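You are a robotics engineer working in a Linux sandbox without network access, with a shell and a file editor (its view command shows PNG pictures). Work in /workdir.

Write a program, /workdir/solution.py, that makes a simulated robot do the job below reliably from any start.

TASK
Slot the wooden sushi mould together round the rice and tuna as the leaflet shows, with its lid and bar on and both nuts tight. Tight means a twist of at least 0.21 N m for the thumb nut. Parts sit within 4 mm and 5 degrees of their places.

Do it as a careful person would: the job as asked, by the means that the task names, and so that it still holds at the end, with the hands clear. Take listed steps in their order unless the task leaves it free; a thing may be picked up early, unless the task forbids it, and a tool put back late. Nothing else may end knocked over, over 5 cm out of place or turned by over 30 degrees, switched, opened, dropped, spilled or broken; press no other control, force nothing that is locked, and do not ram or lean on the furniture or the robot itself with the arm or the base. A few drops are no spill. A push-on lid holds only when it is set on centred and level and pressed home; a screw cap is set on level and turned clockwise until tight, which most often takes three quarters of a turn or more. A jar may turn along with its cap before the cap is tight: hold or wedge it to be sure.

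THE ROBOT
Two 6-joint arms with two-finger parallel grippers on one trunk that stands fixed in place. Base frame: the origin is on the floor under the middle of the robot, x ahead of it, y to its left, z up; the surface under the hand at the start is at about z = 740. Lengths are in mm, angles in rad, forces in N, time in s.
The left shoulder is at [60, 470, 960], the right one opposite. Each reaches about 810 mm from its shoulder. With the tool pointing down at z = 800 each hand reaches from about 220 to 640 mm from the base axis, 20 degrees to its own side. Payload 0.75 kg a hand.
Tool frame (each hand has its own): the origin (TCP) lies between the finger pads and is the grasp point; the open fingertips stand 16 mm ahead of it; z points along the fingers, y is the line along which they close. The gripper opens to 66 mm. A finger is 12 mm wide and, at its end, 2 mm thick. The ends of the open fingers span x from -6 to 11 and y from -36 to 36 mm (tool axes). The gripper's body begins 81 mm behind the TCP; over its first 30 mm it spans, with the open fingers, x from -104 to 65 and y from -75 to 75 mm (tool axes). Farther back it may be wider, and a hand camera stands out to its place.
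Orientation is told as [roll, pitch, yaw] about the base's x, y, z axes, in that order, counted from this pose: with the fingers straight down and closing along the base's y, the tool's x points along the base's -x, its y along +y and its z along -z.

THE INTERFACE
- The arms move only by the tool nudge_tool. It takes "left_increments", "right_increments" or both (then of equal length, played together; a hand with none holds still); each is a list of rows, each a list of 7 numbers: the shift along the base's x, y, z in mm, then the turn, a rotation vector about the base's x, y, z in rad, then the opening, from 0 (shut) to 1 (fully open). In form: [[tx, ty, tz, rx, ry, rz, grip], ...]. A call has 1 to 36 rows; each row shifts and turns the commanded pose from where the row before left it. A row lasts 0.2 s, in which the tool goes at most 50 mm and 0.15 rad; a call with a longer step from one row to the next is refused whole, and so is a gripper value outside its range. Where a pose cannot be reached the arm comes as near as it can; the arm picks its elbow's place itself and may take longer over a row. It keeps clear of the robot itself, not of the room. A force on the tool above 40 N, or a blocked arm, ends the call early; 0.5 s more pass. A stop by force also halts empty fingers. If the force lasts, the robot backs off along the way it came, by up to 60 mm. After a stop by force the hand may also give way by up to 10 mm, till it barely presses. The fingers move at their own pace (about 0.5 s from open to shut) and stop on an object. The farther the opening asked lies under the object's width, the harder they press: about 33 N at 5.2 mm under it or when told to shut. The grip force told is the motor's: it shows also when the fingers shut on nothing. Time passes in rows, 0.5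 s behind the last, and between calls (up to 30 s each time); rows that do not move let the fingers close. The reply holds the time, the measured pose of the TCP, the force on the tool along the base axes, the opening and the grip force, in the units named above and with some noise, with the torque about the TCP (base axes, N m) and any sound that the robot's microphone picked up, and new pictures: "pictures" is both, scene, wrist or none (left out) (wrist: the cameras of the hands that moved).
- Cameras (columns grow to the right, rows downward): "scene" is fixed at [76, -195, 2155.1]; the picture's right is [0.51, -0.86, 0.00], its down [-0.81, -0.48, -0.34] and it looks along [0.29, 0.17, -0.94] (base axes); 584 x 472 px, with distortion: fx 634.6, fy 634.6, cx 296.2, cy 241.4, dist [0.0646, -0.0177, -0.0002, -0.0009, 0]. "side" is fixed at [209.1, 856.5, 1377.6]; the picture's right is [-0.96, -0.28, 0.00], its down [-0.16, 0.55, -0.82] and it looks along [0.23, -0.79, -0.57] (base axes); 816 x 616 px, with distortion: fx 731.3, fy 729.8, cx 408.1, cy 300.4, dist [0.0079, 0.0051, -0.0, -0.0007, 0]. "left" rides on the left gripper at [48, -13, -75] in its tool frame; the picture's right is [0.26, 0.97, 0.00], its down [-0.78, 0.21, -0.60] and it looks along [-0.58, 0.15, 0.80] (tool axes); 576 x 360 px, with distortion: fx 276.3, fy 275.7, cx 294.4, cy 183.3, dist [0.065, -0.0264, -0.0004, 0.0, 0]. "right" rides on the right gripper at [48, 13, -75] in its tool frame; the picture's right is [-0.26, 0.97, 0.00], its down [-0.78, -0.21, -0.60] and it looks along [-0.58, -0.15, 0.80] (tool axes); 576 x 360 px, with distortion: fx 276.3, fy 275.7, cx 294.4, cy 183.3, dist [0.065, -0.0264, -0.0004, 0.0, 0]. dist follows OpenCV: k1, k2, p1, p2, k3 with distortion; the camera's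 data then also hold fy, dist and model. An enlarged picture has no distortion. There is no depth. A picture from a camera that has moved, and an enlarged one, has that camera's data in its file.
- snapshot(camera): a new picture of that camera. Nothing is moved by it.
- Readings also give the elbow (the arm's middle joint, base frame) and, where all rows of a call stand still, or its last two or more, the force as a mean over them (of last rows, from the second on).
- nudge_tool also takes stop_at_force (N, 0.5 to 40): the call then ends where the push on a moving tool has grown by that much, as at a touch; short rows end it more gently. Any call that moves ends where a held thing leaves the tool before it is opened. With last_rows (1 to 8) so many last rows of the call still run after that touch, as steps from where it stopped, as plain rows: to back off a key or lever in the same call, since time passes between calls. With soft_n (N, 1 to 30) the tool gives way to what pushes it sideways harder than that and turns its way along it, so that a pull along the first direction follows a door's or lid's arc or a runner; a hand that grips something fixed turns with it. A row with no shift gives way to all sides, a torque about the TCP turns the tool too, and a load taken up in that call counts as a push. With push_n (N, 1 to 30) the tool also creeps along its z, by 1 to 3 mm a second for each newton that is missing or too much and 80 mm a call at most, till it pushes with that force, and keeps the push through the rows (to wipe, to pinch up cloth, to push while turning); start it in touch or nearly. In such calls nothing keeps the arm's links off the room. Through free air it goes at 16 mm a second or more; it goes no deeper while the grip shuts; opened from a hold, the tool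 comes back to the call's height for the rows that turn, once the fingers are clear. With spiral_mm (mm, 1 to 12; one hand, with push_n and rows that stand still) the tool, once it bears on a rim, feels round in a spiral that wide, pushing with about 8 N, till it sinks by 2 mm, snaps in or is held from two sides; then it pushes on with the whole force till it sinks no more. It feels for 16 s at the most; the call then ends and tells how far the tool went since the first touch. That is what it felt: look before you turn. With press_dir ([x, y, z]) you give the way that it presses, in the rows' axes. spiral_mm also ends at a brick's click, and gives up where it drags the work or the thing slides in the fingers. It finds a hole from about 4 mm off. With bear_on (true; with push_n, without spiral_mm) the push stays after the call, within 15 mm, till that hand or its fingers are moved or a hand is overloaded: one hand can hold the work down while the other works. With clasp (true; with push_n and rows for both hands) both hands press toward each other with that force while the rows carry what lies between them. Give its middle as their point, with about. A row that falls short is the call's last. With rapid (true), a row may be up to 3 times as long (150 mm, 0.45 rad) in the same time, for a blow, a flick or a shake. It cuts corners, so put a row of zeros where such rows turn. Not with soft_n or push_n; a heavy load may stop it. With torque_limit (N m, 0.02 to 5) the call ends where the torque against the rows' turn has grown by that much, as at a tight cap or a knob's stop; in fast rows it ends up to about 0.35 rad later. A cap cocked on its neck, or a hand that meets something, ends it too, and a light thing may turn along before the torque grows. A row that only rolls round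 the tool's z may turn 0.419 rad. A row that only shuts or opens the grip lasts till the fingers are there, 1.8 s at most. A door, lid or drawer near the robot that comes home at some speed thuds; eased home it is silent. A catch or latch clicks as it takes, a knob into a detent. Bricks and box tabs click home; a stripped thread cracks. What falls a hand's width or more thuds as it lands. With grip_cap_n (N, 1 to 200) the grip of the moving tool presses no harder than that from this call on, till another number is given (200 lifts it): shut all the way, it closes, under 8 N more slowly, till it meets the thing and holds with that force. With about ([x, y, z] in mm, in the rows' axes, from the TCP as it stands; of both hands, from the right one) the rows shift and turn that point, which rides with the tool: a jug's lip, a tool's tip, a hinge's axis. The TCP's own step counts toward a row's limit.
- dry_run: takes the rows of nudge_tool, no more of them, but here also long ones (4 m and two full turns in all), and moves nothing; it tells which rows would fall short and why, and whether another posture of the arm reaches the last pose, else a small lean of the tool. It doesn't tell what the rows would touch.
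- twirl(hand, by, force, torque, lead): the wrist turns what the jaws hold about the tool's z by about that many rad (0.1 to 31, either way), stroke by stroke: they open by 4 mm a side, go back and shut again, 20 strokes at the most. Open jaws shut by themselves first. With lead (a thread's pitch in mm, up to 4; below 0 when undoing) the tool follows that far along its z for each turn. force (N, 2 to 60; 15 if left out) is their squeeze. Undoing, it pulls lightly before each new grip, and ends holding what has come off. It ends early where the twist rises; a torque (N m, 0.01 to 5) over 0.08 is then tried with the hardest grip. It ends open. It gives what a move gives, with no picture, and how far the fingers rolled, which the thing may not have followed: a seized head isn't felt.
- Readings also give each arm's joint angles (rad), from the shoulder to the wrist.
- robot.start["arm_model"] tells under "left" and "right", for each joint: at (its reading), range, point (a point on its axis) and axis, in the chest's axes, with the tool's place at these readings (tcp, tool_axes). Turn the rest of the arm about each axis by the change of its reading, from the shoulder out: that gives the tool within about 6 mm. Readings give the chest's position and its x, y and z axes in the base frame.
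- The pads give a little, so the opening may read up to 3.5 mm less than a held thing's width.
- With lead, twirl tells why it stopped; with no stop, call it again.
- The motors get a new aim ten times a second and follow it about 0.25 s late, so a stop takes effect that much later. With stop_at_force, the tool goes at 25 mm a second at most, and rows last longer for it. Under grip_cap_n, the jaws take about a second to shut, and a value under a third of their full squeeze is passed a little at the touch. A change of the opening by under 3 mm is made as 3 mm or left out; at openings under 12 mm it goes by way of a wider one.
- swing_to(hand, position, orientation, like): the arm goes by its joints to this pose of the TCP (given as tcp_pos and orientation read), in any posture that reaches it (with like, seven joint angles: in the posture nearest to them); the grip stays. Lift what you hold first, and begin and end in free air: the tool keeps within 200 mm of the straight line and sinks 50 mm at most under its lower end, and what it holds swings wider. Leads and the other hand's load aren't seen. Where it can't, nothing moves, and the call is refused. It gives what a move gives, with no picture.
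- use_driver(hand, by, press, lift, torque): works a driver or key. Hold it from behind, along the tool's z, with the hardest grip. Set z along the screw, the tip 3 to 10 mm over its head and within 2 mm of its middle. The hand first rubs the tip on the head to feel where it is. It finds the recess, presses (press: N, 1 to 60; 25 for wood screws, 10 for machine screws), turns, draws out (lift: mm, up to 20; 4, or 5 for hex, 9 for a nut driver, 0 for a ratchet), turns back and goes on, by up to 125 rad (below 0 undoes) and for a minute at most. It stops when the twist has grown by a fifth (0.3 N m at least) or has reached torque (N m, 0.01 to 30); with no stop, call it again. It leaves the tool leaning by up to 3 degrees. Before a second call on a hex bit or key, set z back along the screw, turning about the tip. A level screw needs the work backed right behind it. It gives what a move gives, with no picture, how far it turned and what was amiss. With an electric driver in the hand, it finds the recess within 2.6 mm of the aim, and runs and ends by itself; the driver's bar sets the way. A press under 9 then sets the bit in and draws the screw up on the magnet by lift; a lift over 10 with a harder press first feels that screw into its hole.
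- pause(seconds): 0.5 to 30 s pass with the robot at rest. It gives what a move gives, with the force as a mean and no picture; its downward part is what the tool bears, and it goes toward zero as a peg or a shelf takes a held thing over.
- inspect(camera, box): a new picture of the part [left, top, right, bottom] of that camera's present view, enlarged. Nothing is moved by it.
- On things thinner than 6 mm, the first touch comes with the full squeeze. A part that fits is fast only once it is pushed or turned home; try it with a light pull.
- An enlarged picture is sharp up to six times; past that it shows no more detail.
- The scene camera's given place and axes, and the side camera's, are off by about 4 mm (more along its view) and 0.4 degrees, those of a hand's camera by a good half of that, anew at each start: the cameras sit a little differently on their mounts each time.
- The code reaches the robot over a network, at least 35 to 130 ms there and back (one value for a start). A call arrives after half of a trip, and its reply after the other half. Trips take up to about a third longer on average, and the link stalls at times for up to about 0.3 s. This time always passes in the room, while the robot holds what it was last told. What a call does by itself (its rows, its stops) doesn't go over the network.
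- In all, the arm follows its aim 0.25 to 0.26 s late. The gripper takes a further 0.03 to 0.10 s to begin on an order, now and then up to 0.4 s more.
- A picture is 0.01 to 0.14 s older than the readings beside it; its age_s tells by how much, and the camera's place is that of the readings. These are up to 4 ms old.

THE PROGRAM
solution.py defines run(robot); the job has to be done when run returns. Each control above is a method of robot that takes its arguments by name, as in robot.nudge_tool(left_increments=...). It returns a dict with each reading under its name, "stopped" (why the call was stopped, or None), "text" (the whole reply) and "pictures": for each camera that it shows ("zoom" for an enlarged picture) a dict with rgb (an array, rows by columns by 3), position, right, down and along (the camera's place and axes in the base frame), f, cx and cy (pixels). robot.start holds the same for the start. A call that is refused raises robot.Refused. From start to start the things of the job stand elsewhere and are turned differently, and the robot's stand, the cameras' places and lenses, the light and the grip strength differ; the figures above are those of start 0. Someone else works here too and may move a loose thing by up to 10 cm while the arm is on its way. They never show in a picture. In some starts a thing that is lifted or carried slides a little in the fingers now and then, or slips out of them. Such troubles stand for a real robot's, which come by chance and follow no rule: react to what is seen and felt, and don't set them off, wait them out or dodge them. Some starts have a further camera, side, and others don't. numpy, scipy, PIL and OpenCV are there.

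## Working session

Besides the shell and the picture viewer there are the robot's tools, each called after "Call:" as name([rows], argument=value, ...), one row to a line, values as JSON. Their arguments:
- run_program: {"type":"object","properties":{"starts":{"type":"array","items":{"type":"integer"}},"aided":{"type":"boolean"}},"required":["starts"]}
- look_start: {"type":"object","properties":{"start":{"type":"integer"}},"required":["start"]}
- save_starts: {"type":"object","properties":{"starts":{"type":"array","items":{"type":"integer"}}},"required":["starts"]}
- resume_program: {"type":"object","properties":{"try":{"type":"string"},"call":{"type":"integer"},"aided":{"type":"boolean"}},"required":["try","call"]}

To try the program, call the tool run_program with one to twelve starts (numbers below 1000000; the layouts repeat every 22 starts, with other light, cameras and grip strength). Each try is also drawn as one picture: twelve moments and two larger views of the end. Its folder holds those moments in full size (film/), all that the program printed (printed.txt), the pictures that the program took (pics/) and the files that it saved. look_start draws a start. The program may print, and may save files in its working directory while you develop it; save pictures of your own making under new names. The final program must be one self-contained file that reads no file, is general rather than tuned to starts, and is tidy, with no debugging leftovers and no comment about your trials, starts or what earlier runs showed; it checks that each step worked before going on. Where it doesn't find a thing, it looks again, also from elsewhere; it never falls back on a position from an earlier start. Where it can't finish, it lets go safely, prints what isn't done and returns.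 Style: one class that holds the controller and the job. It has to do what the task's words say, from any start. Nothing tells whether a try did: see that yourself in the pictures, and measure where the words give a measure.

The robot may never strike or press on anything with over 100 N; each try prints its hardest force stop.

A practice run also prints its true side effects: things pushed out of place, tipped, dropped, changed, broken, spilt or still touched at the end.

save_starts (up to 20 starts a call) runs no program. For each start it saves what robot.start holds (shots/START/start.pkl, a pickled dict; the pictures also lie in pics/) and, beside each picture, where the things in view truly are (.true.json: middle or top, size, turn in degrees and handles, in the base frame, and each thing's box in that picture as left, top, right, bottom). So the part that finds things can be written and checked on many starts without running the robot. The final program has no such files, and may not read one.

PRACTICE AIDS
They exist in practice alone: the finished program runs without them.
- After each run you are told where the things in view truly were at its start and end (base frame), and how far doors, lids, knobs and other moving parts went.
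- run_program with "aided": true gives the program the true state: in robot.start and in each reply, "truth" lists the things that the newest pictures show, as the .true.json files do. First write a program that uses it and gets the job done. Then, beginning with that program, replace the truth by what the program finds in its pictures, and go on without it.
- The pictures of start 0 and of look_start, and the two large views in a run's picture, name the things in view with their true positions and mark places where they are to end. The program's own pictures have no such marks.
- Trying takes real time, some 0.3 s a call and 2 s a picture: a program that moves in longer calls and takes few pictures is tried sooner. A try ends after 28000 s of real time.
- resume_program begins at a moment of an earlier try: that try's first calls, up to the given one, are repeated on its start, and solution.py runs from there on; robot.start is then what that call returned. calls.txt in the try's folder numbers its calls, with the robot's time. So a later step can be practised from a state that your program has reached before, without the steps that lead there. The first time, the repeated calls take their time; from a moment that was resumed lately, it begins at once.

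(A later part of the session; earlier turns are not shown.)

```bash
cd /workdir; cat dev/src/d_search.py dev/src/e_motion.py
```

```text
    # -------------------------------------------------------------- searching

    def free_pixels(self, view, camera):
        """The pixels that show the table or the board, for all that is known."""
        frame, pixels = self.where(camera), np.dstack(np.meshgrid(*(np.arange(2, size, 4) for size in view.size)))
        rays = np.dstack([(pixels - view.centre) / view.f, np.ones(pixels.shape[:2])]).reshape(-1, 3) @ frame[:3, :3].T
        points = frame[:3, 3] + rays * (TABLE + 1 - frame[2, 3]) / rays[:, 2:].clip(max=-0.01)
        solids = [(model, back, margin + 1) for owner, model, back, margin in self.blockers(camera)
                  if owner.parent not in self.lost] + [(DECK, np.eye(4), 0)]
        solids += [(DESK, inverse(lifted(self.where(self.board), -15)), 0)] if self.board in self.parts else []
        hidden = np.any([hides(model, apply(back, frame[:3, 3]), apply(back, points), margin)
                         for model, back, margin in solids], 0)
        return cv2.resize(1 - hidden.reshape(pixels.shape[:2]).astype(np.float32), tuple(view.size))

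    def restings(self, part, frame):
        """The poses on the board, with their doubts, in which a part may come to rest from about this level one."""
        frame, found = inverse(self.where(self.board)) @ frame, []
        points, middle = apply(frame, part.model.points), apply(frame, part.model.middle)
        levers, bottom = np.c_[np.ones(len(points)), (points - middle)[:, :2]], points[:, 2].min()
        under = [(each.model, self.relation(self.board, each)[0]) for each in self.parts
                 if part not in (each, each.parent) and each.parent not in self.arms]
        for shift in 8 * np.array([0 * X, X, -X, Y, -Y]):
            floor = np.max([tops(*each, points + shift) for each in under], 0) - (points[:, 2] - bottom)
            height, *slope = linprog([1, 0, 0], -levers, -floor, bounds=[(None, None), (-0.8, 0.8), (-0.8, 0.8)]).x
            step = np.r_[shift[:2] / 2, height - bottom, np.arctan([slope[1], -slope[0]]), 0]
            if all(abs(step[2] - other[2]) > 3 or norm(step[3:] - other[3:]) > 0.12 for other in found):
                found.append(step)
                rest = pose(middle) @ pose(step[:3], step[3:]) @ pose(-middle) @ frame
                lean, across = 0.25 * norm(step[3:]) + 0.08 * bool(lie(frame)), carried(pose(-middle) @ rest)
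                yield rest, across @ spread((5, 5, 0.5 + 15 * lean), np.degrees(lean) + np.array([0.5, 0.5, 4])) @ across.T

    def candidates(self, view, camera, part):
        """Level poses in which the picture's colours may show the part, likeliest first, each with a score."""
        look, frame, found = LOOKS[part.name], self.where(camera), []
        pixels = likeness(view, frame, self.free_pixels(view, camera), look.colour)
        for quarters in look.lies:
            length, width, height = part.model.size[[0, 2, 1] if quarters % 2 else [0, 1, 2]]
            cells = from_above(view, frame, pixels, (height if quarters else look.top) + 5 * (part is not self.board))
            found += [(score * (0.8 if quarters and part.name != 'nut' else 1), level(part.model, (x, y, TABLE), turn, quarters))
                      for score, x, y, turn in blots(cells, length, width, part.name == 'nut' and quarters % 2 == 0)]
        found.sort(key=lambda each: -each[0])
        self.log('  candidates', part.name, [(round(float(s), 2), f[:2, 3].round().tolist(), lie(f)) for s, f in found[:4]])
        return [(score, frame) for score, frame in found[:6] if score > max(0.14, 0.5 * found[0][0])]

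    def guesses(self, view, camera, part):
        """Where a lost part may be, as (score, parent, pose, doubt): where its colour shows, or under its last place."""
        last, places = self.where(part), self.candidates(view, camera, part)
        if part.parent:
            middle = apply(last, part.model.middle) * (1, 1, 0) + TABLE * Z
            places += [(0.15, level(part.model, middle, heading(last[:, 0]), quarters)) for quarters in LOOKS[part.name].lies]
        loaded = any(each.parent is part for each in self.parts)
        if part.parent and part not in (self.board, self.base):
            yield 0.15, self.board, self.relation(self.board, part)[0], SETTLED / 4
        for score, frame in places:
            if part in (self.board, self.base) and frame[:3, 0] @ last[:3, 0] < 0:
                frame = frame @ pose(turn=Z * np.pi)
            if part is self.board:
                yield score, None, frame, spread((20, 20, 2), (0.2, 0.2, 3))
                continue
            for rest, doubt in self.restings(part, frame):
                yield score, self.board, rest, doubt + 16 * NUDGED * loaded

    def search(self, view, camera, part):
        """Looks for a lost part in the picture, and checks the likely places in enlarged ones."""
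        before, trials, near = (part.parent, self.relation(part.parent, part)[0], spread(0, 0)), [], None
        for score, *guess in list(self.guesses(view, camera, part)):
            self.place(part, *guess)
            frame = self.where(part)
            if not in_picture(view, apply(inverse(self.where(camera)) @ frame, part.model.middle)):
                continue
            if near is None or norm(frame[:3, 3] - near) > 30:
                near, close = frame[:3, 3], self.photograph(camera, self.corners([part], 30))
            edges = [self.whole_edges(close, camera, part)]
            whole = outline(part.model, self.relation(part, camera)[0][:3, 3])
            shown = self.in_view(close, camera, part, whole, self.blockers(camera)).mean()
            self.log('  trial', score, shown, frame[:3, 3], frame[:3, 2].round(2).tolist())
            if len(edges[0]) >= 20 and shown > (0.4 if camera is self.scene else 0.85):
                frames, steps = self.relations(camera, [part])
                doubt = steps @ self.doubt @ steps.T
                fit = fit_edges(close, frames, edges, doubt, self.random)
                self.note(close, camera, [part], frames, edges, fit)
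                trials += [(fit.support[0] + score / 3, guess, fit, doubt)] * int(fit.support[0] > 0.54)
                if fit.support[0] > 0.68 and not lie(frame):
                    break
        if not trials:
            self.place(part, *before)
            return
        _, guess, fit, doubt = max(trials, key=lambda trial: trial[0])
        self.place(part, *guess)
        self.correct(camera, [part], fit, doubt)
        self.log('FOUND', part.name, camera.name, apply(self.where(part), part.model.middle), 'support', fit.support[0], 'up', self.where(part)[:3, 2].round(2).tolist())
        self.lost.remove(part)
        self.parts = sorted([*self.parts, part], key=rank)

    def lose(self, part):
        self.log('LOST', part.name)
        self.attach(part, self.board)
        self.parts.remove(part)
        part.seat, part.done = None, False
        self.lost = sorted([*self.lost, part], key=rank)

    def search_all(self, camera, points=None):
        """Corrects the known parts by a new picture, and looks in it for the lost ones."""
        view = self.photograph(camera, points)
        self.examine(view, camera, [part for part in self.parts if part.parent not in self.lost])
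        for part in list(self.lost):
            if part is self.board or self.board in self.parts:
                self.search(view, camera, part)

    # -------------------------------------------------------------- moving

    def other(self, arm):
        return self.right if arm is self.left else self.left

    def aim(self, arm, hand, near=None):
        """The joint readings at which the hand truly has this pose."""
        local = inverse(self.where(arm.parent)) @ hand @ inverse(moved(arm.rest, self.state[arm.slot]))
        return solve(arm.chain, local, near) - self.state[arm.bias]

    def take(self, reply):
        """Takes in a move's reply; the farther a hand has gone, the less is known of its place."""
        self.reply = reply
        for arm in self.arms:
            before = arm.reading
            self.read(arm)
            gone = norm(offset(before, arm.reading) * np.repeat((1, 150), 3))
            kept = np.exp(-(gone + 15 * (gone > 0.3)) / 400)
            self.state[arm.slot] *= kept
            self.doubt[arm.slot] *= kept
            self.doubt[:, arm.slot] *= kept
            self.loosen(arm, (1 - kept ** 2) * WANDER)

    def row(self, arm, frame):
        """The row that takes the commanded pose on to this one. The robot rounds rows to 0.1 mm and 0.01 degree."""
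        shift, turn = (frame - arm.sent)[:3, 3].round(1), np.radians(np.degrees(rotvec(frame @ inverse(arm.sent))).round(2))
        arm.sent = pose(arm.sent[:3, 3] + shift, (pose(turn=turn) @ arm.sent)[:3, :3])
        return [*shift.tolist(), *turn.tolist(), arm.grip]

    def send(self, commands, **options):
        """Plays joint commands, given for each arm that moves, as rows. False if they were cut short."""
        rows = {arm: [] for arm in commands}
        for angles in zip(*commands.values()):
            ends = [forward(arm.chain, each)[0] for arm, each in zip(commands, angles)]
            steps = [offset(arm.sent, end) for arm, end in zip(commands, ends)]
            count = int(max(max(norm(step[:3]) / 46, norm(step[3:]) / 0.14) for step in steps)) + 1
            for arm, start, step in zip(commands, [arm.sent for arm in commands], steps):
                rows[arm] += [self.row(arm, moved(start, step * (index + 1) / count)) for index in range(count)]
        for first in range(0, len(rows[arm]), 36):
            self.take(self.robot.nudge_tool(**options, **{
                arm.name + '_increments': each[first:first + 36] for arm, each in rows.items()}))
            if self.reply['stopped'] or 'out of reach' in self.reply['text']:
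                for arm in commands:
                    self.lose_track(arm)
                return False
        return True

    def lose_track(self, arm):
        """After a call that ends by itself, the commanded pose is known only to be near the measured one."""
        arm.target = arm.stuck = arm.angles
        arm.sent, arm.anchored = forward(arm.chain, arm.angles)[0], False

    def anchor(self, arm):
        """In free air, sets the commanded pose to what it is taken to be."""
        frame = arm.parent.rest @ arm.sent
        self.take(self.robot.swing_to(
            hand=arm.name, position=frame[:3, 3].tolist(), like=np.insert(arm.angles, 2, 0).tolist(),
            orientation=Rotation.from_matrix(frame[:3, :3] @ DOWN).as_euler('xyz').tolist()))
        arm.anchored = True

    def commands(self, arm, path):
        """The commands that take the joints along the path in spite of their sag and friction."""
        commands = []
        for angles in path:
            ahead = (angles - arm.stuck) * arm.way
            back = ahead < -0.002
            arm.way, arm.stuck = np.where(back, -arm.way, arm.way), np.where(back | (ahead > 0), angles, arm.stuck)
            commands.append(angles + arm.trim + arm.way * FRICTION)
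            commands[-1][2] = max(commands[-1][2], LEAST_BEND)
        arm.target = path[-1]
        return commands

    def learn(self, arm, most):
        """Puts the joints' miss of their aim down to the arm's sag, up to so many rad."""
        miss = (arm.target - arm.angles).clip(-most, most)
        arm.trim = (arm.trim + miss - 0.55 * miss.clip(-0.004, 0.004)).clip(-0.1, 0.1)

    def follow(self, arm, path, learn=0.03, **options):
        """Takes the joints along a path; False if the arm was stopped."""
        done = self.send({arm: self.commands(arm, path)}, **options)
        self.learn(arm, learn * done)
        if arm.held and not self.holding(arm):
            raise Setback(f'the {arm.held.name} has slipped from the fingers')
        return done

    def line(self, arm, start, end, pace):
        """Joint angles from one set to another, with the hand's height changing evenly; pace is in mm a row."""
        first, last = (forward(arm.chain, angles)[0] for angles in (start, end))
        swing = np.abs(end - start) @ (0.6, 0.4, 0.4, 0.6, 0.5, 0.6)
        count = int(max(norm(last[:3, 3] - first[:3, 3]), 300 * swing) / pace) + 1
        path = []
        for share in np.arange(1, count) / count:
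            angles = start + share * (end - start)
            frame = forward(arm.chain, angles)[0]
            frame[2, 3] = first[2, 3] + share * (last[2, 3] - first[2, 3])
            path.append(solve(arm.chain, within_reach(frame), angles))
        return [*path, end]

    def go(self, arm, hand, pace=6.0, learn=0.03):
        """Moves the hand straight on to a true pose nearby."""
        start, end = (forward(arm.chain, angles)[0]
                      for angles in (arm.target, self.aim(arm, self.reachable(arm, hand), arm.target)))
        step = offset(start, end)
        count, path = int(max(norm(step[:3]), 150 * norm(step[3:])) / pace) + 1, [arm.target]
        for share in np.arange(1, count + 1) / count:
            path.append(solve(arm.chain, moved(start, share * step), path[-1]))
        return self.follow(arm, path[1:], learn)

    def glide(self, arm, hand, lead, learn=0.03):
        """Comes to a pose from a little way off, slowly and with every joint sliding, which lands best."""
        end = self.aim(arm, hand, arm.angles)
        run = end - self.aim(arm, self.reachable(arm, pose(lead) @ hand), end)
        way = np.where(np.abs(run) > 0.002, np.sign(run), (1, 1, 1, -1, 1, 1))
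        start = end - way * np.maximum(np.abs(run), RUN_UP)
        path = self.line(arm, arm.target, start, 10.0)
        count = max(10, round(norm(lead) / 3))
        return self.follow(arm, [*path, start, *np.linspace(start, end, count + 1)[1:]], learn)

    def wiggle(self, arm, hand, radius):
        """Circles the hand level round a pose, which works a part past the edges that it rests on."""
        turns = np.arange(1, 21) * np.pi / 4
        radii = radius * np.minimum(turns / np.pi, (turns[-1] - turns) / np.pi).clip(max=1)
        return self.follow(arm, [self.aim(arm, pose(each * np.array([np.cos(turn), np.sin(turn), 0])) @ hand, arm.target)
                                 for each, turn in zip(radii, turns)], learn=0)

    def reachable(self, arm, hand):
        """The pose, drawn toward the shoulder if it lies beyond the arm's reach."""
        stand = self.where(arm.parent)
        return stand @ within_reach(inverse(stand) @ hand)

    def obstacles(self, *but):
        """All that the arms must keep clear of, as (solid, pose)."""
        found = [(DECK, np.eye(4))] + [(part.model, self.where(part)) for part in self.parts if part not in but]
        return found + [(DESK, self.where(self.board))] if self.board in self.parts else found

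    def room(self, arm, angles, jaws, obstacles, load=()):
        """The arm's least clearance at these readings, with its load given as (solid, pose in the hand)."""
        solids = self.arm_solids(arm, angles, jaws)[:3]
        solids += [(model, solids[0][1] @ frame) for model, frame in load]
        return min(separation(model, other, back @ frame) - 4 * (model in (HAND_BODY, LINK))
                   for model, back in [(model, inverse(frame)) for model, frame in solids] for other, frame in obstacles)

    def travel(self, arm, hand):
        """Takes the hand to a pose in free air, over whatever is in the way."""
        start, hand = self.where(arm), self.reachable(arm, hand)
        obstacles = self.obstacles(arm.held) + self.arm_solids(self.other(arm))
        load = [(arm.held.model, self.relation(arm, arm.held)[0])] if arm.held else []
        end, pace, routes = self.aim(arm, hand), 25 if arm.held else 32, []
        for rise in range(0, 181, 30):
            height = max(start[2, 3], hand[2, 3]) + rise
            up, over = (self.aim(arm, self.reachable(arm, lifted(frame, height - frame[2, 3])), near)
                        for frame, near in ((start, arm.angles), (hand, end)))
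            across = self.line(arm, up, over, pace)
            room = min(self.room(arm, angles, None, obstacles, load) for angles in [up, *across])
            routes.append((room, self.line(arm, arm.target, up, pace) + across + self.line(arm, over, end, pace / 2)))
            if room > 18 or height > 1030:
                break
        room, path = max(routes, key=lambda route: route[0])
        self.log('travel', arm.name, hand[:3, 3], 'room', round(room), 'rise', rise)
        if not self.follow(arm, path):
            raise Setback(f'the {arm.name} arm was stopped on its way')
        if not arm.anchored:
            self.anchor(arm)

    def set_grip(self, arm, gap, squeeze=200):
        arm.grip = float(np.clip(gap / FULL_GAP, 0, 1))
        self.take(self.robot.nudge_tool(grip_cap_n=squeeze, **{
            arm.name + '_increments': [self.row(arm, arm.sent)] * (2 if gap else 8)}))

    def withdraw(self, arm):
        """Lifts the empty hand till its fingers have room to open fully, and opens them."""
        obstacles = self.obstacles()
        for rise in (45, 60, 75, 90):
            hand = self.reachable(arm, lifted(self.where(arm), rise))
            if self.room(arm, self.aim(arm, hand), fingers(FULL_GAP), obstacles) > 7:
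                break
        self.go(arm, hand, pace=6)
        self.set_grip(arm, FULL_GAP)

    def view_pose(self, arm, target, azimuth, elevation, distance):
        """The hand's pose from which its camera sees the target just over the fingertips."""
        sight = -pose(turn=Z * azimuth)[:3, :3] @ (np.cos(elevation), 0, np.sin(elevation))
        ray = arm.camera.rest[:3, :3] @ unit(Z - 0.2 * Y)
        turn = Rotation.align_vectors([sight, unit(np.cross(Z, sight))], [ray, Y], weights=[100, 1])[0].as_matrix()
        return pose(target - sight * distance - turn @ arm.camera.rest[:3, 3], turn)

    def stand_by(self, arm, hand):
        """Takes the open hand to this pose, unless it is there."""
        if norm(offset(self.where(arm), self.reachable(arm, hand)) * np.repeat((1, 150), 3)) > 30:
            arm.grip = 1.0
            self.travel(arm, hand)

    def park(self, arm):
        """Takes the hand back over the robot's deck, out of the scene camera's view of the table."""
        self.stand_by(arm, pinch((70, 190 * arm.side, 1010), -arm.side * np.pi / 2, 0))

    def park_both(self):
        for arm in sorted(self.arms, key=lambda each: each.side * self.where(each)[1, 3]):
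            self.park(arm)

    def watch(self, arm):
        """Takes the hand to where its camera sees the other hand work at the mould."""
        self.stand_by(arm, self.view_pose(arm, apply(self.where(self.base), 60 * Z), arm.side, 0.6, 400))
```

```bash
cd /workdir; sed -n 1,290p dev/src/f_handle.py
```

```text
    # -------------------------------------------------------------- choosing a grasp

    def strain(self, arm, hand, grace=0):
        """A cost for how far the arm must stretch or fold to have its hand at this pose."""
        away = norm(apply(hand, WRIST) - arm.shoulder)
        return np.inf if away > STRETCH + grace else (max(away - 520, 300 - away, 0) / 30) ** 2

    def feasible(self, arm, hand, gap, obstacles, margin=1.5, blunt=4.5):
        """Whether the joints allow this pose with some play, and the arm touches nothing there."""
        angles, (least, most) = self.aim(arm, hand), arm.chain.limits.T
        return ((np.minimum(angles - least, most - angles) > (0.2, 0.05, 0.3, 0.3, 0.2, 0.25)).all() and angles[4] > 0.3
                and self.room(arm, angles, fingers(gap, blunt), obstacles) > margin)

    def fittings(self, arm, hold, seat):
        """The seat in each of the turns in which a part that is held so could go into it, with a cost."""
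        if abs(hold[0, 3]) > 50 or seat.kind == 'nut' and hold[2, 2] > -0.997:
            return []
        goals = [seat.goal @ pose(turn=Z * spin) for spin in spins(seat.kind)]
        base = self.where(self.base)
        costs = [self.strain(arm, lifted(base @ goal @ hold, seat.hover + 10)) for goal in goals]
        return [(cost, Record(**{**vars(seat), 'on': self.base, 'goal': goal, 'step': seat}))
                for cost, goal in zip(costs, goals) if cost < np.inf]

    def drop(self, seat, hold):
        """From how high a part that is held so must be let go, for the fingertips to stay above the seat's floor."""
        return max(seat.floor - apply(seat.goal @ hold, fingers(12).probes)[:, 2].min(), 0)

    def fits_in(self, arm, part, seat, hold, width, margin=1.5):
        """Whether the hand has room to let go of the part, which it holds across this width, at this seat."""
        hand = self.where(seat.on) @ lifted(seat.goal, self.drop(seat, hold)) @ hold
        return self.feasible(arm, hand, width + RELEASE, self.obstacles(part), margin)

    def takes(self, arm, frame, grasp, others, spare=0):
        """Whether the arm has room for this grasp on a part that has this pose, among these other things."""
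        return self.strain(arm, frame @ grasp.askew) < np.inf and all(
            self.feasible(arm, frame @ grasp.askew, gap, others, blunt=2.0) for gap in (grasp.gap + spare, grasp.width))

    def plan(self, part, seat):
        """The arm and grasp that take the part to its seat, or failing that, nearer to it; None if none does.

        After grasps that have failed, the choice is partly by chance.
        """
        frame, others, options = self.where(part), self.obstacles(part), []
        for arm, quarters in itertools.product(self.arms, {0, lie(frame)}):
            for grasp in grasps(part.name, quarters):
                cost = grasp.cost + self.strain(arm, frame @ grasp.askew) + part.failures * self.random.random()
                if cost < np.inf:
                    goals = [(2 * DETOUR, None)] if quarters else [(DETOUR, None), *self.fittings(arm, grasp.square, seat)]
                    options += [(cost + more, arm, grasp, goal) for more, goal in goals]
        takes = functools.lru_cache(maxsize=None)(lambda arm, grasp: self.takes(arm, frame, grasp, others))
        for cost, arm, grasp, goal in sorted(options, key=lambda option: option[0]):
            if takes(arm, grasp) and (
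                    self.fits_in(arm, part, goal, grasp.square, grasp.width) if goal else
                    self.meeting(arm, part, grasp.square, grasp.width, seat) if grasp.quarters else
                    abs(grasp.pitch) < 0.8 or self.free_spot(arm, part, grasp.square, grasp, seat)):
                self.log('PLAN', part.name, arm.name, 'cost', round(cost, 1), 'direct' if goal is not None else 'DETOUR', grasp.square[:3, 3], 'pitch', round(grasp.pitch, 2), 'roll', grasp.roll, 'lie', grasp.quarters)
                return arm, grasp
        return None

    def meeting(self, giver, part, hold, width, seat):
        """An upright grasp for the other hand, and the part's pose in the air for it to take over; or None."""
        taker, obstacles = self.other(giver), self.obstacles(part)
        giving = [(fingers(width + OPENING), hold), (fingers(width), hold), (HAND_BODY, hold)]
        options = [(grasp.cost + DETOUR * (not self.fittings(taker, grasp.square, seat)), grasp)
                   for grasp in grasps(part.name) if not grasp.roll and abs(grasp.pitch) < 0.8]
        clear = (grasp for _, grasp in sorted(options, key=lambda option: option[0]) if all(
            separation(model, other, inverse(grasp.square) @ frame) > (25 if HAND_BODY in (model, other) else 4.5)
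            for model in (fingers(grasp.gap), fingers(grasp.width), HAND_BODY) for other, frame in giving))
        for grasp in itertools.islice(clear, 4):
            ways = np.array([hold[:3, 2] - grasp.square[:3, 2], hold[:3, 2] + grasp.square[:3, 2] + 0.01 * X])
            turn = Rotation.align_vectors([-Y * giver.side, -Z], unit(ways))[0].as_matrix()
            for scatter in np.linspace(0, 1, 25):
                step = scatter * self.random.standard_normal(6) * (40, 40, 20, 0.4, 0.4, 0.4)
                frame = pose((360, 0, 960) + step[:3], step[3:]) @ pose(turn=turn) @ pose(-grasp.square[:3, 3])
                if all(self.strain(arm, hand) < 1 and self.feasible(arm, hand, 50, obstacles, 20) for arm, hand in (
                        (giver, frame @ hold), (taker, frame @ grasp.square), (taker, frame @ grasp.square @ pose(-90 * Z)))):
                    return grasp, frame
        return None

    def skim(self, place, floor):
        """The place for the fingertips just over the board or the table here, and not under the floor."""
        ring = place + 7 * np.c_[np.cos(spins('nut')), np.sin(spins('nut')), np.zeros(16)]
        board = self.where(self.board)
        return np.r_[place[:2], max(tops(self.board.model, board, ring).max() + 3, board[2, 3] + 3, floor)]

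    def shifted(self, part, shift):
        """Where the part comes to rest, and the doubt of that, if it is pushed by this much."""
        frame = pose(shift) @ self.where(part)
        return next(self.restings(part, level(part.model, apply(frame, part.model.middle), heading(frame[:, 0]), lie(frame))))

    def shoves(self, part):
        """Ways to push a part through its middle to where it can be taken: an arm, its hand's poses, and the shift."""
        frame, model, others = self.where(part), part.model, self.obstacles(part)
        flat, middle = level(model, Z, heading(frame[:, 0]), lie(frame))[:3, :3], apply(frame, model.middle)
        floor = middle[2] + 5 if part.name == 'lid' and not lie(frame) else 0
        # A part that leans on the board's edge is best pushed up on to it.
        downhill = frame[:3, :3] @ flat[2] * (1, 1, 0)
        leans = norm(downhill) > 0.1
        walls = self.obstacles(part, self.board) if leans else others
        plain = [grasp for grasp in grasps(part.name, lie(frame)) if not grasp.roll and grasp.cost < 6]
        plain = [plain[index] for index in self.random.permutation(len(plain))[:16]]
        pushes = [(length, pose(turn=Z * turn)[:3, 0]) for length in (35, 55, 75) for turn in np.arange(72) * np.pi / 36]
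        for length, way in sorted(pushes, key=lambda push: push[0] + 150 * leans * push[1] @ unit(downhill) + 20 * self.random.random()):
            along = np.abs(way @ flat)
            face = np.argmax(along / model.size)
            if along[face] < 0.88 and part.name != 'nut' or any(
                    separation(model, other, inverse(pose(way * length * share + 3 * Z) @ frame) @ place) < -1
                    for share in (0.3, 1) for other, place in walls):
                continue
            end = self.where(self.board) @ self.shifted(part, way * length)[0]
            if not any(self.strain(arm, end @ grasp.askew) < 5 and self.takes(arm, end, grasp, others, 6)
                       for grasp in plain for arm in self.arms):
                continue
            for pitch, spin in itertools.product((0, 0.3, -0.3, 0.45, -0.45, 0.6, -0.6), spins('nut')[::4]):
                def hand(gone):
                    return pinch(self.skim(middle + way * gone, floor), heading(way) + spin, pitch) @ pose(-FINGERTIP)

                start = next(-run for run in itertools.count(model.size[face] / 2 - 10, 3)
                             if separation(fingers(0), model, inverse(hand(-run)) @ frame) > 5)
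                for arm in self.arms:
                    if all(self.strain(arm, hand(gone)) < 5 and self.feasible(arm, hand(gone), 0, others, blunt=2.0)
                           for gone in (start, start + length + 6)):
                        yield arm, [hand(start + gone) for gone in np.arange(0, length + 7, 2.5)], way * length

    def shove(self, part):
        """Pushes a part that no hand can take to where one can."""
        arm, hands, shift = next(self.shoves(part), (None,) * 3)
        if arm is None or part.parent is not self.board:
            raise Setback(f'no hand can take the {part.name}')
        self.log('SHOVE', part.name, arm.name, hands[0][:3, 3], hands[0][:3, 2], shift)
        back = inverse(self.where(part))
        self.watch(self.other(arm))
        self.close_in(arm, part, back @ hands[0], 0)
        self.follow(arm, [self.aim(arm, self.where(part) @ back @ hand, arm.target) for hand in hands], 0.005)
        self.go(arm, pose(8 * Z - 8 * unit(shift)) @ self.where(arm), pace=4)
        self.place(part, self.board, *self.shifted(part, shift))
        self.withdraw(arm)

    # -------------------------------------------------------------- taking and setting down

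    def find_again(self, arm, part):
        """Makes sure through the hand's camera that a part is about where it is taken to be."""
        if not self.sight(arm.camera, part, NUDGED):
            self.lose(part)
            self.search_all(arm.camera)
            raise Setback(f'the {part.name} is not where it was')

    def close_in(self, arm, part, hold, gap, back=Z):
        """Brings the open fingers round a part, looking on the way; hold is the hand's pose in the part's frame."""
        def hand(away=0):
            return pose(back * away) @ self.where(part) @ hold

        self.set_grip(arm, FULL_GAP)
        self.travel(arm, hand(90))
        if len(self.whole_edges(arm.camera.lens, arm.camera, part)) >= 20:
            self.find_again(arm, part)
        if self.strain(arm, hand(), 6) == np.inf or not self.feasible(arm, hand(), gap, self.obstacles(), -1):
            raise Setback(f'the {part.name} has to be taken another way')
        self.set_grip(arm, gap)
        self.go(arm, hand(50), pace=12)
        self.glide(arm, hand(25), 25 * back)
        self.find_again(arm, part)
        for attempt in range(6):
            self.glide(arm, hand(), 25 * back, learn=0.006)
            self.find_again(arm, part)
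            miss = np.abs((self.where(arm) - hand())[:3, 3])
            self.log('  close_in', (self.where(arm) - hand())[:3, 3])
            if (miss < np.array([1.5, 1.5, 0.8]) * (1 + attempt / 4)).all():
                return
            if attempt and miss[2] > 5:
                break
        raise Setback(f'the fingers do not get round the {part.name}')

    def slide_doubt(self, arm):
        across = carried(self.relation(arm, arm.held)[0])
        return across @ SLID @ across.T

    def holding(self, arm):
        return arm.gap > arm.grasp.width - 6

    def check_hold(self, arm, around=None):
        """Makes sure that the part is still in the fingers, and looks whether it has slid there; False if unseen.

        Given points to look at, the other hand's camera looks too.
        """
        part = arm.held
        if not self.holding(arm):
            raise Setback(f'the {part.name} is not in the fingers')
        seen = [self.sight(arm.camera, part, self.slide_doubt(arm))]
        if around is not None:
            seen.append(self.sight(self.other(arm).camera, part, self.slide_doubt(arm), around))
        self.log('  hold', seen, arm.gap, offset(np.eye(4), pose(turn=DOWN) @ self.relation(part, arm)[0]) * np.repeat((1, 57.3), 3))
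        return any(seen)

    def grip(self, arm, part, grasp, back=Z):
        """Shuts the fingers on a part, coming from this side."""
        self.close_in(arm, part, grasp.askew, grasp.gap, back)
        self.set_grip(arm, 0, HOLDS[part.name].squeeze)
        if not -6 < arm.gap - grasp.width < 4:
            raise Setback(f'the fingers have missed the {part.name}')
        arm.held, arm.grasp, part.seat = part, grasp, None
        part.model = part.model if grasp.quarters else SQUEEZED.get(part.name, part.model)
        self.attach(part, arm)
        # The fingers bring the part into their middle and square it.
        line = part.rest[:3, :3] @ grasp.square[:3, 1]
        square = Rotation.align_vectors([Y], [line])[0].as_matrix()
        part.rest = pose(FINGERTIP, square) @ pose(-FINGERTIP) @ part.rest
        part.rest[1, 3] -= apply(part.rest, grasp.square[:3, 3])[1]
        across = carried(part.rest)
        self.loosen(part, across @ spread(0.6, (0.8, 0.8, 0.5)) @ across.T * (1 + 30 * abs(grasp.roll)) ** 2)

    def pick(self, arm, part, grasp):
        self.grip(arm, part, grasp)
        self.go(arm, lifted(self.where(arm), 35), pace=5)
        self.check_hold(arm)
        self.look(arm.camera)

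    def hand_over(self, giver, seat):
        """Has the other hand take a part that had fallen over by its top, and returns that hand."""
        part, taker, hold = giver.held, self.other(giver), self.relation(giver.held, giver)[0]
        grasp, frame = self.meeting(giver, part, hold, giver.grasp.width, seat) or (None, None)
        if not grasp:
            raise Setback(f'the other hand cannot take the {part.name}')
        self.log('HANDOVER', grasp.square[:3, 3], round(grasp.pitch, 2), (frame @ hold)[:3, 2:].T, (frame @ grasp.square)[:3, 2:].T)
        self.park(taker)
        self.travel(giver, frame @ hold)
        self.loosen(part, self.slide_doubt(giver) / 50)
        self.check_hold(giver)
        try:
            self.grip(taker, part, grasp, -(frame @ grasp.square)[:3, 2])
        finally:
            self.film(part)
            free, width = (giver, giver.grasp.width) if taker.held else (taker, grasp.width)
            free.held = None
            self.set_grip(free, width + OPENING)
            self.go(free, self.where(free) @ pose(-70 * Z), pace=5)
        self.check_hold(taker)
        self.park(giver)
        self.watch(giver)
        return taker

    def inspect_work(self, arm, part):
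        """Looks at a part that was just let go through both hands' cameras; True if one of them finds it."""
        found = self.sight(self.other(arm).camera, part, SETTLED, self.corners([part], 35))
        return self.sight(arm.camera, part, SETTLED * (not found)) or found

    def carrying(self, arm, seat, rise=0.0):
        """The hand's pose at which the part that it holds is this high over the seat."""
        return self.where(seat.on) @ lifted(seat.goal, rise) @ self.relation(arm.held, arm)[0]

    def astray(self, part, seat, rise=0.0):
        """How far each corner of the part is from its place, along the axes of what it is to sit on."""
        return apply(self.relation(seat.on, part)[0], part.model.box) - apply(lifted(seat.goal, rise), part.model.box)

    def align(self, arm, seat):
        """Holds the part right over its seat."""
        part, lead = arm.held, self.where(seat.on)[:3, :3] @ seat.lead
        for attempt in range(12):
            if not self.glide(arm, self.carrying(arm, seat, seat.hover), lead, learn=0.008 if attempt else 0.02):
                raise Setback(f'the {part.name} has met something over its place')
            limit = seat.fit * (1 + attempt / 8)
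            first = np.abs(self.astray(part, seat, seat.hover)).max(0)
            if attempt % 4 == 0 or first[:2].max() < limit:
                self.check_hold(arm, self.corners([part], 35))
                miss = np.abs(self.astray(part, seat, seat.hover)).max(0)
                self.log('  align', attempt, first, miss)
                if miss[:2].max() < limit and miss[2] < 3:
                    return

    def lower(self, arm, seat, bottom):
        """Lowers the part from its hover in short steps, and wiggles it where it is held up."""
        def lag():
            miss = self.astray(arm.held, seat, rise)
            self.log('  lower', round(rise), miss.mean(0), np.abs(miss).max(0), self.reply[arm.name + '_contact_force'])
            return miss[:, 2].mean()

        for rise in np.linspace(seat.hover, bottom, int((seat.hover - bottom) / 5) + 2)[1:]:
            self.go(arm, self.carrying(arm, seat, rise), pace=2.0, learn=0)
            if lag() < 2.2 or not seat.entry:
                self.learn(arm, 0.005 * (rise > seat.entry))
                self.jolt((0 < rise < seat.entry) / 30)
                continue
            self.jolt()
            if rise + lag() < seat.entry - 10 or not any(
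                    self.wiggle(arm, self.carrying(arm, seat, rise - radius), radius) and lag() < 2.2
                    for radius in (1.5, 2.5, 3.5)):
                break

    def check_base(self, arm):
```

```bash
cd /workdir; sed -n 291,540p dev/src/f_handle.py
```

```text
        """Makes sure where the base is, first of all through the camera of the hand that watches this one."""
        if not any(self.sight(camera, self.base, NUDGED, self.corners([self.base], 20))
                   for camera in (self.other(arm).camera, self.scene, arm.camera)):
            raise Setback('the base is not where it was')

    def let_go(self, arm, parent):
        """Opens the fingers and lifts the hand off."""
        part, arm.held = arm.held, None
        part.model = MODELS[part.name]
        self.attach(part, parent)
        self.set_grip(arm, arm.grasp.width + (OPENING if arm.grasp.width > 20 else RELEASE))
        self.withdraw(arm)
        self.loosen(part, spread(1, 1))

    def set_down(self, arm, seat):
        """Sets the part into its seat and lets go of it."""
        part = arm.held
        self.travel(arm, pose(self.where(seat.on)[:3, :3] @ seat.lead) @ self.carrying(arm, seat, seat.hover + 5))
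        self.loosen(part, self.slide_doubt(arm) / 50)
        if seat.step:
            self.check_base(arm)
        self.check_hold(arm, self.corners([part], 60))
        part.seat = seat if seat.step else None
        for _ in range(3):
            self.align(arm, seat)
            self.lower(arm, seat, self.drop(seat, self.relation(part, arm)[0]))
            if seat.entry:
                self.check_base(arm)
            self.loosen(part, self.slide_doubt(arm) / 50)
            seen, miss = self.check_hold(arm, self.corners([part], 35)), self.astray(part, seat)
            bottom = self.drop(seat, self.relation(part, arm)[0])
            self.log('  down', miss.mean(0), np.abs(miss).max(0), 'bottom', bottom)
            self.film(part)
            deep = miss[:, 2].mean() < bottom + 2.5 or miss[:, 2].max() < seat.entry - 4
            if not seat.step or seen and deep and norm(miss.mean(0)[:2]) < seat.slack + 2:
                break
            self.go(arm, self.carrying(arm, seat, seat.hover + 5), pace=4, learn=0)
        else:
            raise Setback(f'the {part.name} does not go in')
        for _ in range(3):
            # Fingertips below the floor would push the food aside as they open.
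            excess = seat.floor - apply(self.relation(seat.on, arm)[0], fingers(12).probes)[:, 2].min()
            self.log('  excess', excess)
            if excess > 0.5:
                self.go(arm, lifted(self.where(arm), excess), pace=0.7, learn=0)
        self.let_go(arm, seat.on)
        fall = max(miss[:, 2].mean() - 3, 0)
        self.loosen(part, spread((0, 0, fall / 2), (0, fall / 8, 0)))
        self.jolt(0.2 * bool(seat.entry))
        found = self.inspect_work(arm, part)
        self.log('  RELEASED', part.name, found, offset(seat.goal, self.relation(seat.on, part)[0]) * np.repeat((1, 57.3), 3))
        if not found:
            raise Setback(f'the {part.name} is not where it was let go')

    def pressing(self, part, along):
        """An arm, and its pose with the shut fingertips on the part's top, at most so far along it."""
        options, obstacles = [], self.obstacles(part)
        for arm, share, spin, pitch in itertools.product(self.arms, (1, 0.5, 0), spins('bar'), np.linspace(-0.6, 0.6, 9)):
            tips = pinch((share * along, 0, HOLDS[part.name].top + 5 * abs(pitch)), spin, pitch)
            hand = self.where(part) @ tips @ pose(-FINGERTIP)
            far = norm(offset(self.where(arm), hand) * np.repeat((1, 60), 3))
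            options.append((self.strain(arm, hand) + 4 * pitch ** 2 + 8 * (1 - share) + far / 40, arm, hand))
        for cost, arm, hand in sorted(options, key=lambda option: option[0]):
            if cost < np.inf and self.feasible(arm, hand, 0, obstacles, 4):
                return arm, hand
        raise Setback(f'no hand can press the {part.name} home')

    def press_home(self, part):
        """Presses a part that stands proud in its seat down with the shut fingers, unless it leans out of it."""
        for depth in (5, 9, 13, 17):
            miss = offset(part.seat.goal, self.relation(self.base, part)[0])
            home = miss[2] < 1.5 and self.astray(part, part.seat)[:, 2].max() < 2.6
            if home or abs(miss[3]) > 0.14 and part.name != 'bar':
                return
            arm, hand = self.pressing(part, HOLDS[part.name].reach * np.clip(-miss[4] / 0.012, -1, 1))
            self.watch(self.other(arm))
            self.set_grip(arm, 0)
            self.travel(arm, lifted(hand, 30))
            self.glide(arm, lifted(hand, 3), 20 * Z)
            pressed = pose(self.where(part)[:3, 0] * np.clip(-3 * miss[0], -4, 4) - Z * (depth + miss[2])) @ hand
            self.go(arm, pressed, pace=2.0, learn=0)
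            self.log('  press', depth, (self.where(arm) - hand)[:3, 3], self.reply[arm.name + '_contact_force'])
            self.wiggle(arm, pressed, 2.0)
            self.log('  press', (self.where(arm) - hand)[:3, 3], self.reply[arm.name + '_contact_force'])
            self.go(arm, lifted(hand, 8), pace=4)
            self.withdraw(arm)
            self.loosen(part, spread((1, 0.4, 1 + abs(miss[2])), 1))
            self.jolt()
            self.check_base(arm)
            found = self.inspect_work(arm, part)
            self.log('  PRESSED', part.name, found, offset(part.seat.goal, self.relation(self.base, part)[0]) * np.repeat((1, 57.3), 3))
            if not found:
                raise Setback(f'the {part.name} is not where it was pressed')

    def spots(self, part, quarters):
        """Level places for a part, as (what it stands on, pose there): for a nut the fitted bar, else board and table."""
        turns = [level(part.model, (0, 0, 0), turn, quarters) for turn in spins('nut')]
        for bar in self.parts:
            if (bar.name, part.name, quarters) == ('bar', 'nut', 0) and bar.done:
                return [(bar, pose((x, 0, bar.model.high[2])) @ turn) for x in range(-60, 61, 20) for turn in turns]
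        found, edge = [], self.board.model.high
        for x, y, turn in itertools.product(range(-500, 501, 25), range(-250, 126, 25), turns):
            corners = np.abs(apply(turn, part.model.box) + (x, y, 0))[:, :2]
            if (corners < edge[:2] - 8).all() or (corners > edge[:2] + 20).all(0).any():
                found.append((self.board, pose((x, y, edge[2] * (corners < edge[:2]).all())) @ turn))
        return found

    def free_spot(self, arm, part, hold, grasp, seat):
        """A seat for putting down a part that is held so, from where a hand can take it on well to this one; or None."""
        above, options = lifted(self.where(self.base) @ seat.goal, seat.hover) @ pose(turn=DOWN), []
        next_arm = min(self.arms, key=lambda each: norm(apply(above, WRIST) - each.shoulder) - 70 * (each is arm))
        spots, now = self.spots(part, grasp.quarters), self.where(part) @ hold
        on, under = spots[0][0], self.where(spots[0][0])
        for _, goal in spots:
            hand, again = under @ goal @ hold, pose((under @ goal)[:3, 3], DOWN)
            options.append((self.strain(arm, hand) + 2 * self.strain(next_arm, again, 150)
                            + norm(hand[:3, 3] - now[:3, 3]) / 100 + (1 - hand[:3, 1] @ now[:3, 1]), goal))
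        others = [(each.model, self.where(each)) for each in self.parts if each not in (part, self.board, on)]
        others += [(DECK, np.eye(4)), *self.clips]
        for cost, goal in sorted(options, key=lambda option: option[0]):
            back, room = inverse(under @ goal), 22 if on is self.board else 10
            spot = Record(on=on, goal=goal, step=None, entry=0, hover=8, lead=25 * Z, fit=room / 4, floor=0)
            if (cost < np.inf and all(separation(part.model, model, back @ frame) > room for model, frame in others)
                    and self.fits_in(arm, part, spot, hold, grasp.width)):
                self.log('  spot', (under @ goal)[:3, 3], cost)
                return spot
        return None

    def put_aside(self, arm, seat):
        """Puts the held part down where a hand can take it on well to this seat."""
        spot = self.free_spot(arm, arm.held, self.relation(arm.held, arm)[0], arm.grasp, seat)
        if not spot:
            raise Setback(f'there is no room to put the {arm.held.name} down')
        self.set_down(arm, spot)

    def deliver(self, arm, seat):
        """Sets the held part into the seat, turned the way that suits the hand's hold, or aside if no way does."""
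        hold = self.relation(arm.held, arm)[0]
        for _, turned in sorted(self.fittings(arm, hold, seat), key=lambda option: option[0]):
            if self.fits_in(arm, arm.held, turned, hold, arm.grasp.width, -2):
                return self.set_down(arm, turned)
        return self.put_aside(arm, seat)

    # -------------------------------------------------------------- bringing the base within reach

    def base_is_ready(self):
        """Whether the base lies flat on the table, before the board and along it."""
        flat = self.relation(self.board, self.base)[0]
        beyond = apply(flat, self.base.model.box)[:, 1].max() - self.board.model.low[1]
        self.log('ready?', beyond, flat[:3, 3], np.degrees(rotvec(flat)))
        return -35 < beyond < -1 and abs(flat[1, 0]) < 0.15

    def route(self):
        """Poses in which the base slides off the board, to lie before it and along it, past the other parts."""
        board, flat = self.where(self.board), self.relation(self.board, self.base)[0]
        deck = strung(np.array([DECK.high[0], -400, 0]), np.array([DECK.high[0], 400, 0]))[::4]
        points = [apply(self.where(part), part.model.probes[::3]) for part in self.parts
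                  if part not in (self.base, self.board)]
        points = apply(inverse(board), np.concatenate([deck, *points])) @ (1, 1j, 0)
        start, share = np.r_[flat[:2, 3], 150 * heading(flat[:, 0])], np.linspace(0, 1, 17)[:, None]
        middle, front = apply(inverse(board), (270, -30, 0))[0], self.board.model.low[1] - self.base.model.high[1] - 12
        bends, routes = np.c_[3 * share * (1 - share) ** 2, 3 * share ** 2 * (1 - share)], []
        for turn in [each for each in (-np.pi, 0, np.pi) if abs(150 * each - start[2]) < 300]:
            genes, scatter = np.zeros(7), np.full(7, 40.0)
            for _ in range(6):
                tries = genes + scatter * self.random.standard_normal((120, 7))
                ends = np.array([middle, front, 150 * turn]) + tries[:, None, 6:] * X
                paths = start + share * (ends - start) + bends @ tries[:, :6].reshape(-1, 2, 3)
                local = (points - paths @ [[1], [1j], [0]]) * np.exp(-1j * paths[..., 2:] / 150)
                gaps = np.maximum(abs(local.real) - self.base.model.high[0], abs(local.imag) - self.base.model.high[1])
                costs = (((15 - gaps.min(2)).clip(0) ** 2).sum(1) / 30 + norm(np.diff(paths, axis=1)).sum(1) / 40
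                         + (tries[:, 6] / 25) ** 2 + np.diff(paths[..., 1]).clip(0).sum(1) / 10)
                best = np.argsort(costs)[:15]
                genes, scatter = tries[best].mean(0), tries[best].std(0) + 3
                routes.append((costs[best[0]], paths[best[0]], gaps[best[0]].min(1)))
        cost, path, gaps = min(routes, key=lambda route: route[0])
        self.log('route', cost, gaps.round(), path[0], path[-1])
        tilt = rotvec(pose(turn=-Z * start[2] / 150) @ flat)
        return [board @ pose((x, y, flat[2, 3] * left), Z * turn / 150) @ pose(turn=tilt * left)
                for (x, y, turn), left in zip(path, 1 - share[:, 0])]

    def post_holds(self, frames, facing):
        """Each hand's pose on a post, in the base's frame, that is good at all these poses of the base; or None."""
        found, obstacles = {}, [self.obstacles(self.base) + [(self.base.model, frame)] for frame in frames]
        for arm in self.arms:
            holds = [(4 * pitch ** 2, pinch((POST * arm.side * facing, 0, 66), spin, pitch))
                     for spin in spins('nut') for pitch in np.linspace(-0.8, 0.8, 9)]
            holds = [(cost + max(self.strain(arm, frame @ hold) for frame in frames), hold) for cost, hold in holds]
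            for cost, hold in sorted(holds, key=lambda option: option[0]):
                if cost == np.inf:
                    return None
                angles = np.array([self.aim(arm, frame @ hold) for frame in frames])
                if np.ptp(angles[:, 5]) < 3 and all(self.feasible(arm, frame @ hold, 45, near, 8)
                                                    for frame, near in zip(frames, obstacles)):
                    found[arm] = hold
                    self.log('post', arm.name, cost, np.arccos(-hold[2, 2]))
                    obstacles = [near + self.arm_solids(arm, each) for near, each in zip(obstacles, angles)]
                    break
            else:
                return None
        return found

    def slide_base(self):
        """Slides the base by its two posts toward where both hands reach all of it, as far as one grasp serves."""
        route = self.route()
        facing = np.sign(route[-1][1, 0])
        for count in (17, 11, 7, 4):
            holds = self.post_holds([route[0], route[count // 2], route[count - 1]], facing)
            if holds:
                break
        else:
            raise Setback('the hands cannot take the posts of the base')
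        route = route[:count]
        self.log('stage', count)
        for arm in self.arms:
            self.close_in(arm, self.base, holds[arm], 45)
        for arm in self.arms:
            self.set_grip(arm, 0)
        self.log('posts', [arm.gap for arm in self.arms])
        if min(arm.gap for arm in self.arms) < 12:
            raise Setback('a hand has missed its post')
        holds = {arm: self.relation(self.base, arm)[0] for arm in self.arms}
        posts = np.array([holds[arm][:3, 3] for arm in self.arms])
        lead, last = np.zeros(3), {arm: arm.angles for arm in self.arms}
        for frame in [*route[1:], *[route[-1]] * 3]:
            drawn = pose(frame[:3, 3] + lead * (1, 1, 0), Z * lead[2]) @ pose(turn=frame[:3, :3])
            paths = {arm: np.linspace(last[arm], self.aim(arm, self.reachable(arm, drawn @ holds[arm]), last[arm]), 5)[1:]
                     for arm in self.arms}
            whole = self.send({arm: self.commands(arm, path) for arm, path in paths.items()})
            last = {arm: path[-1] for arm, path in paths.items()}
            wanted, hands = apply(frame, posts), np.array([self.where(arm)[:3, 3] for arm in self.arms])
            miss = np.r_[(wanted - hands).mean(0)[:2], wrap(heading(wanted[0] - wanted[1]) - heading(hands[0] - hands[1]))]
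            lead = (lead + 0.6 * miss).clip((-40, -40, -0.25), (40, 40, 0.25))
            self.log('  slide', miss * (1, 1, 57.3), (wanted - hands)[:, 2], lead * (1, 1, 57.3), [self.reply[arm.name + '_contact_force'] for arm in self.arms], [arm.gap for arm in self.arms])
            if not whole or min(arm.gap for arm in self.arms) < 12:
                break
        self.send({arm: self.commands(arm, [arm.angles] * 3) for arm in self.arms})
        frame = pose(-np.r_[miss[:2], 0]) @ frame @ pose(turn=Z * (np.pi * (frame[1, 0] < 0) - miss[2]))
        self.place(self.base, self.board, inverse(self.where(self.board)) @ frame, spread(5, 2))
        for arm in self.arms:
            self.set_grip(arm, 45)
        for arm in self.arms:
            self.go(arm, lifted(self.where(arm), 95), pace=10)
            self.set_grip(arm, FULL_GAP)
        for arm in self.arms:
            self.watch(arm)
        for camera in (self.scene, self.left.camera, self.right.camera):
            self.look(camera, self.corners([self.base]))
```

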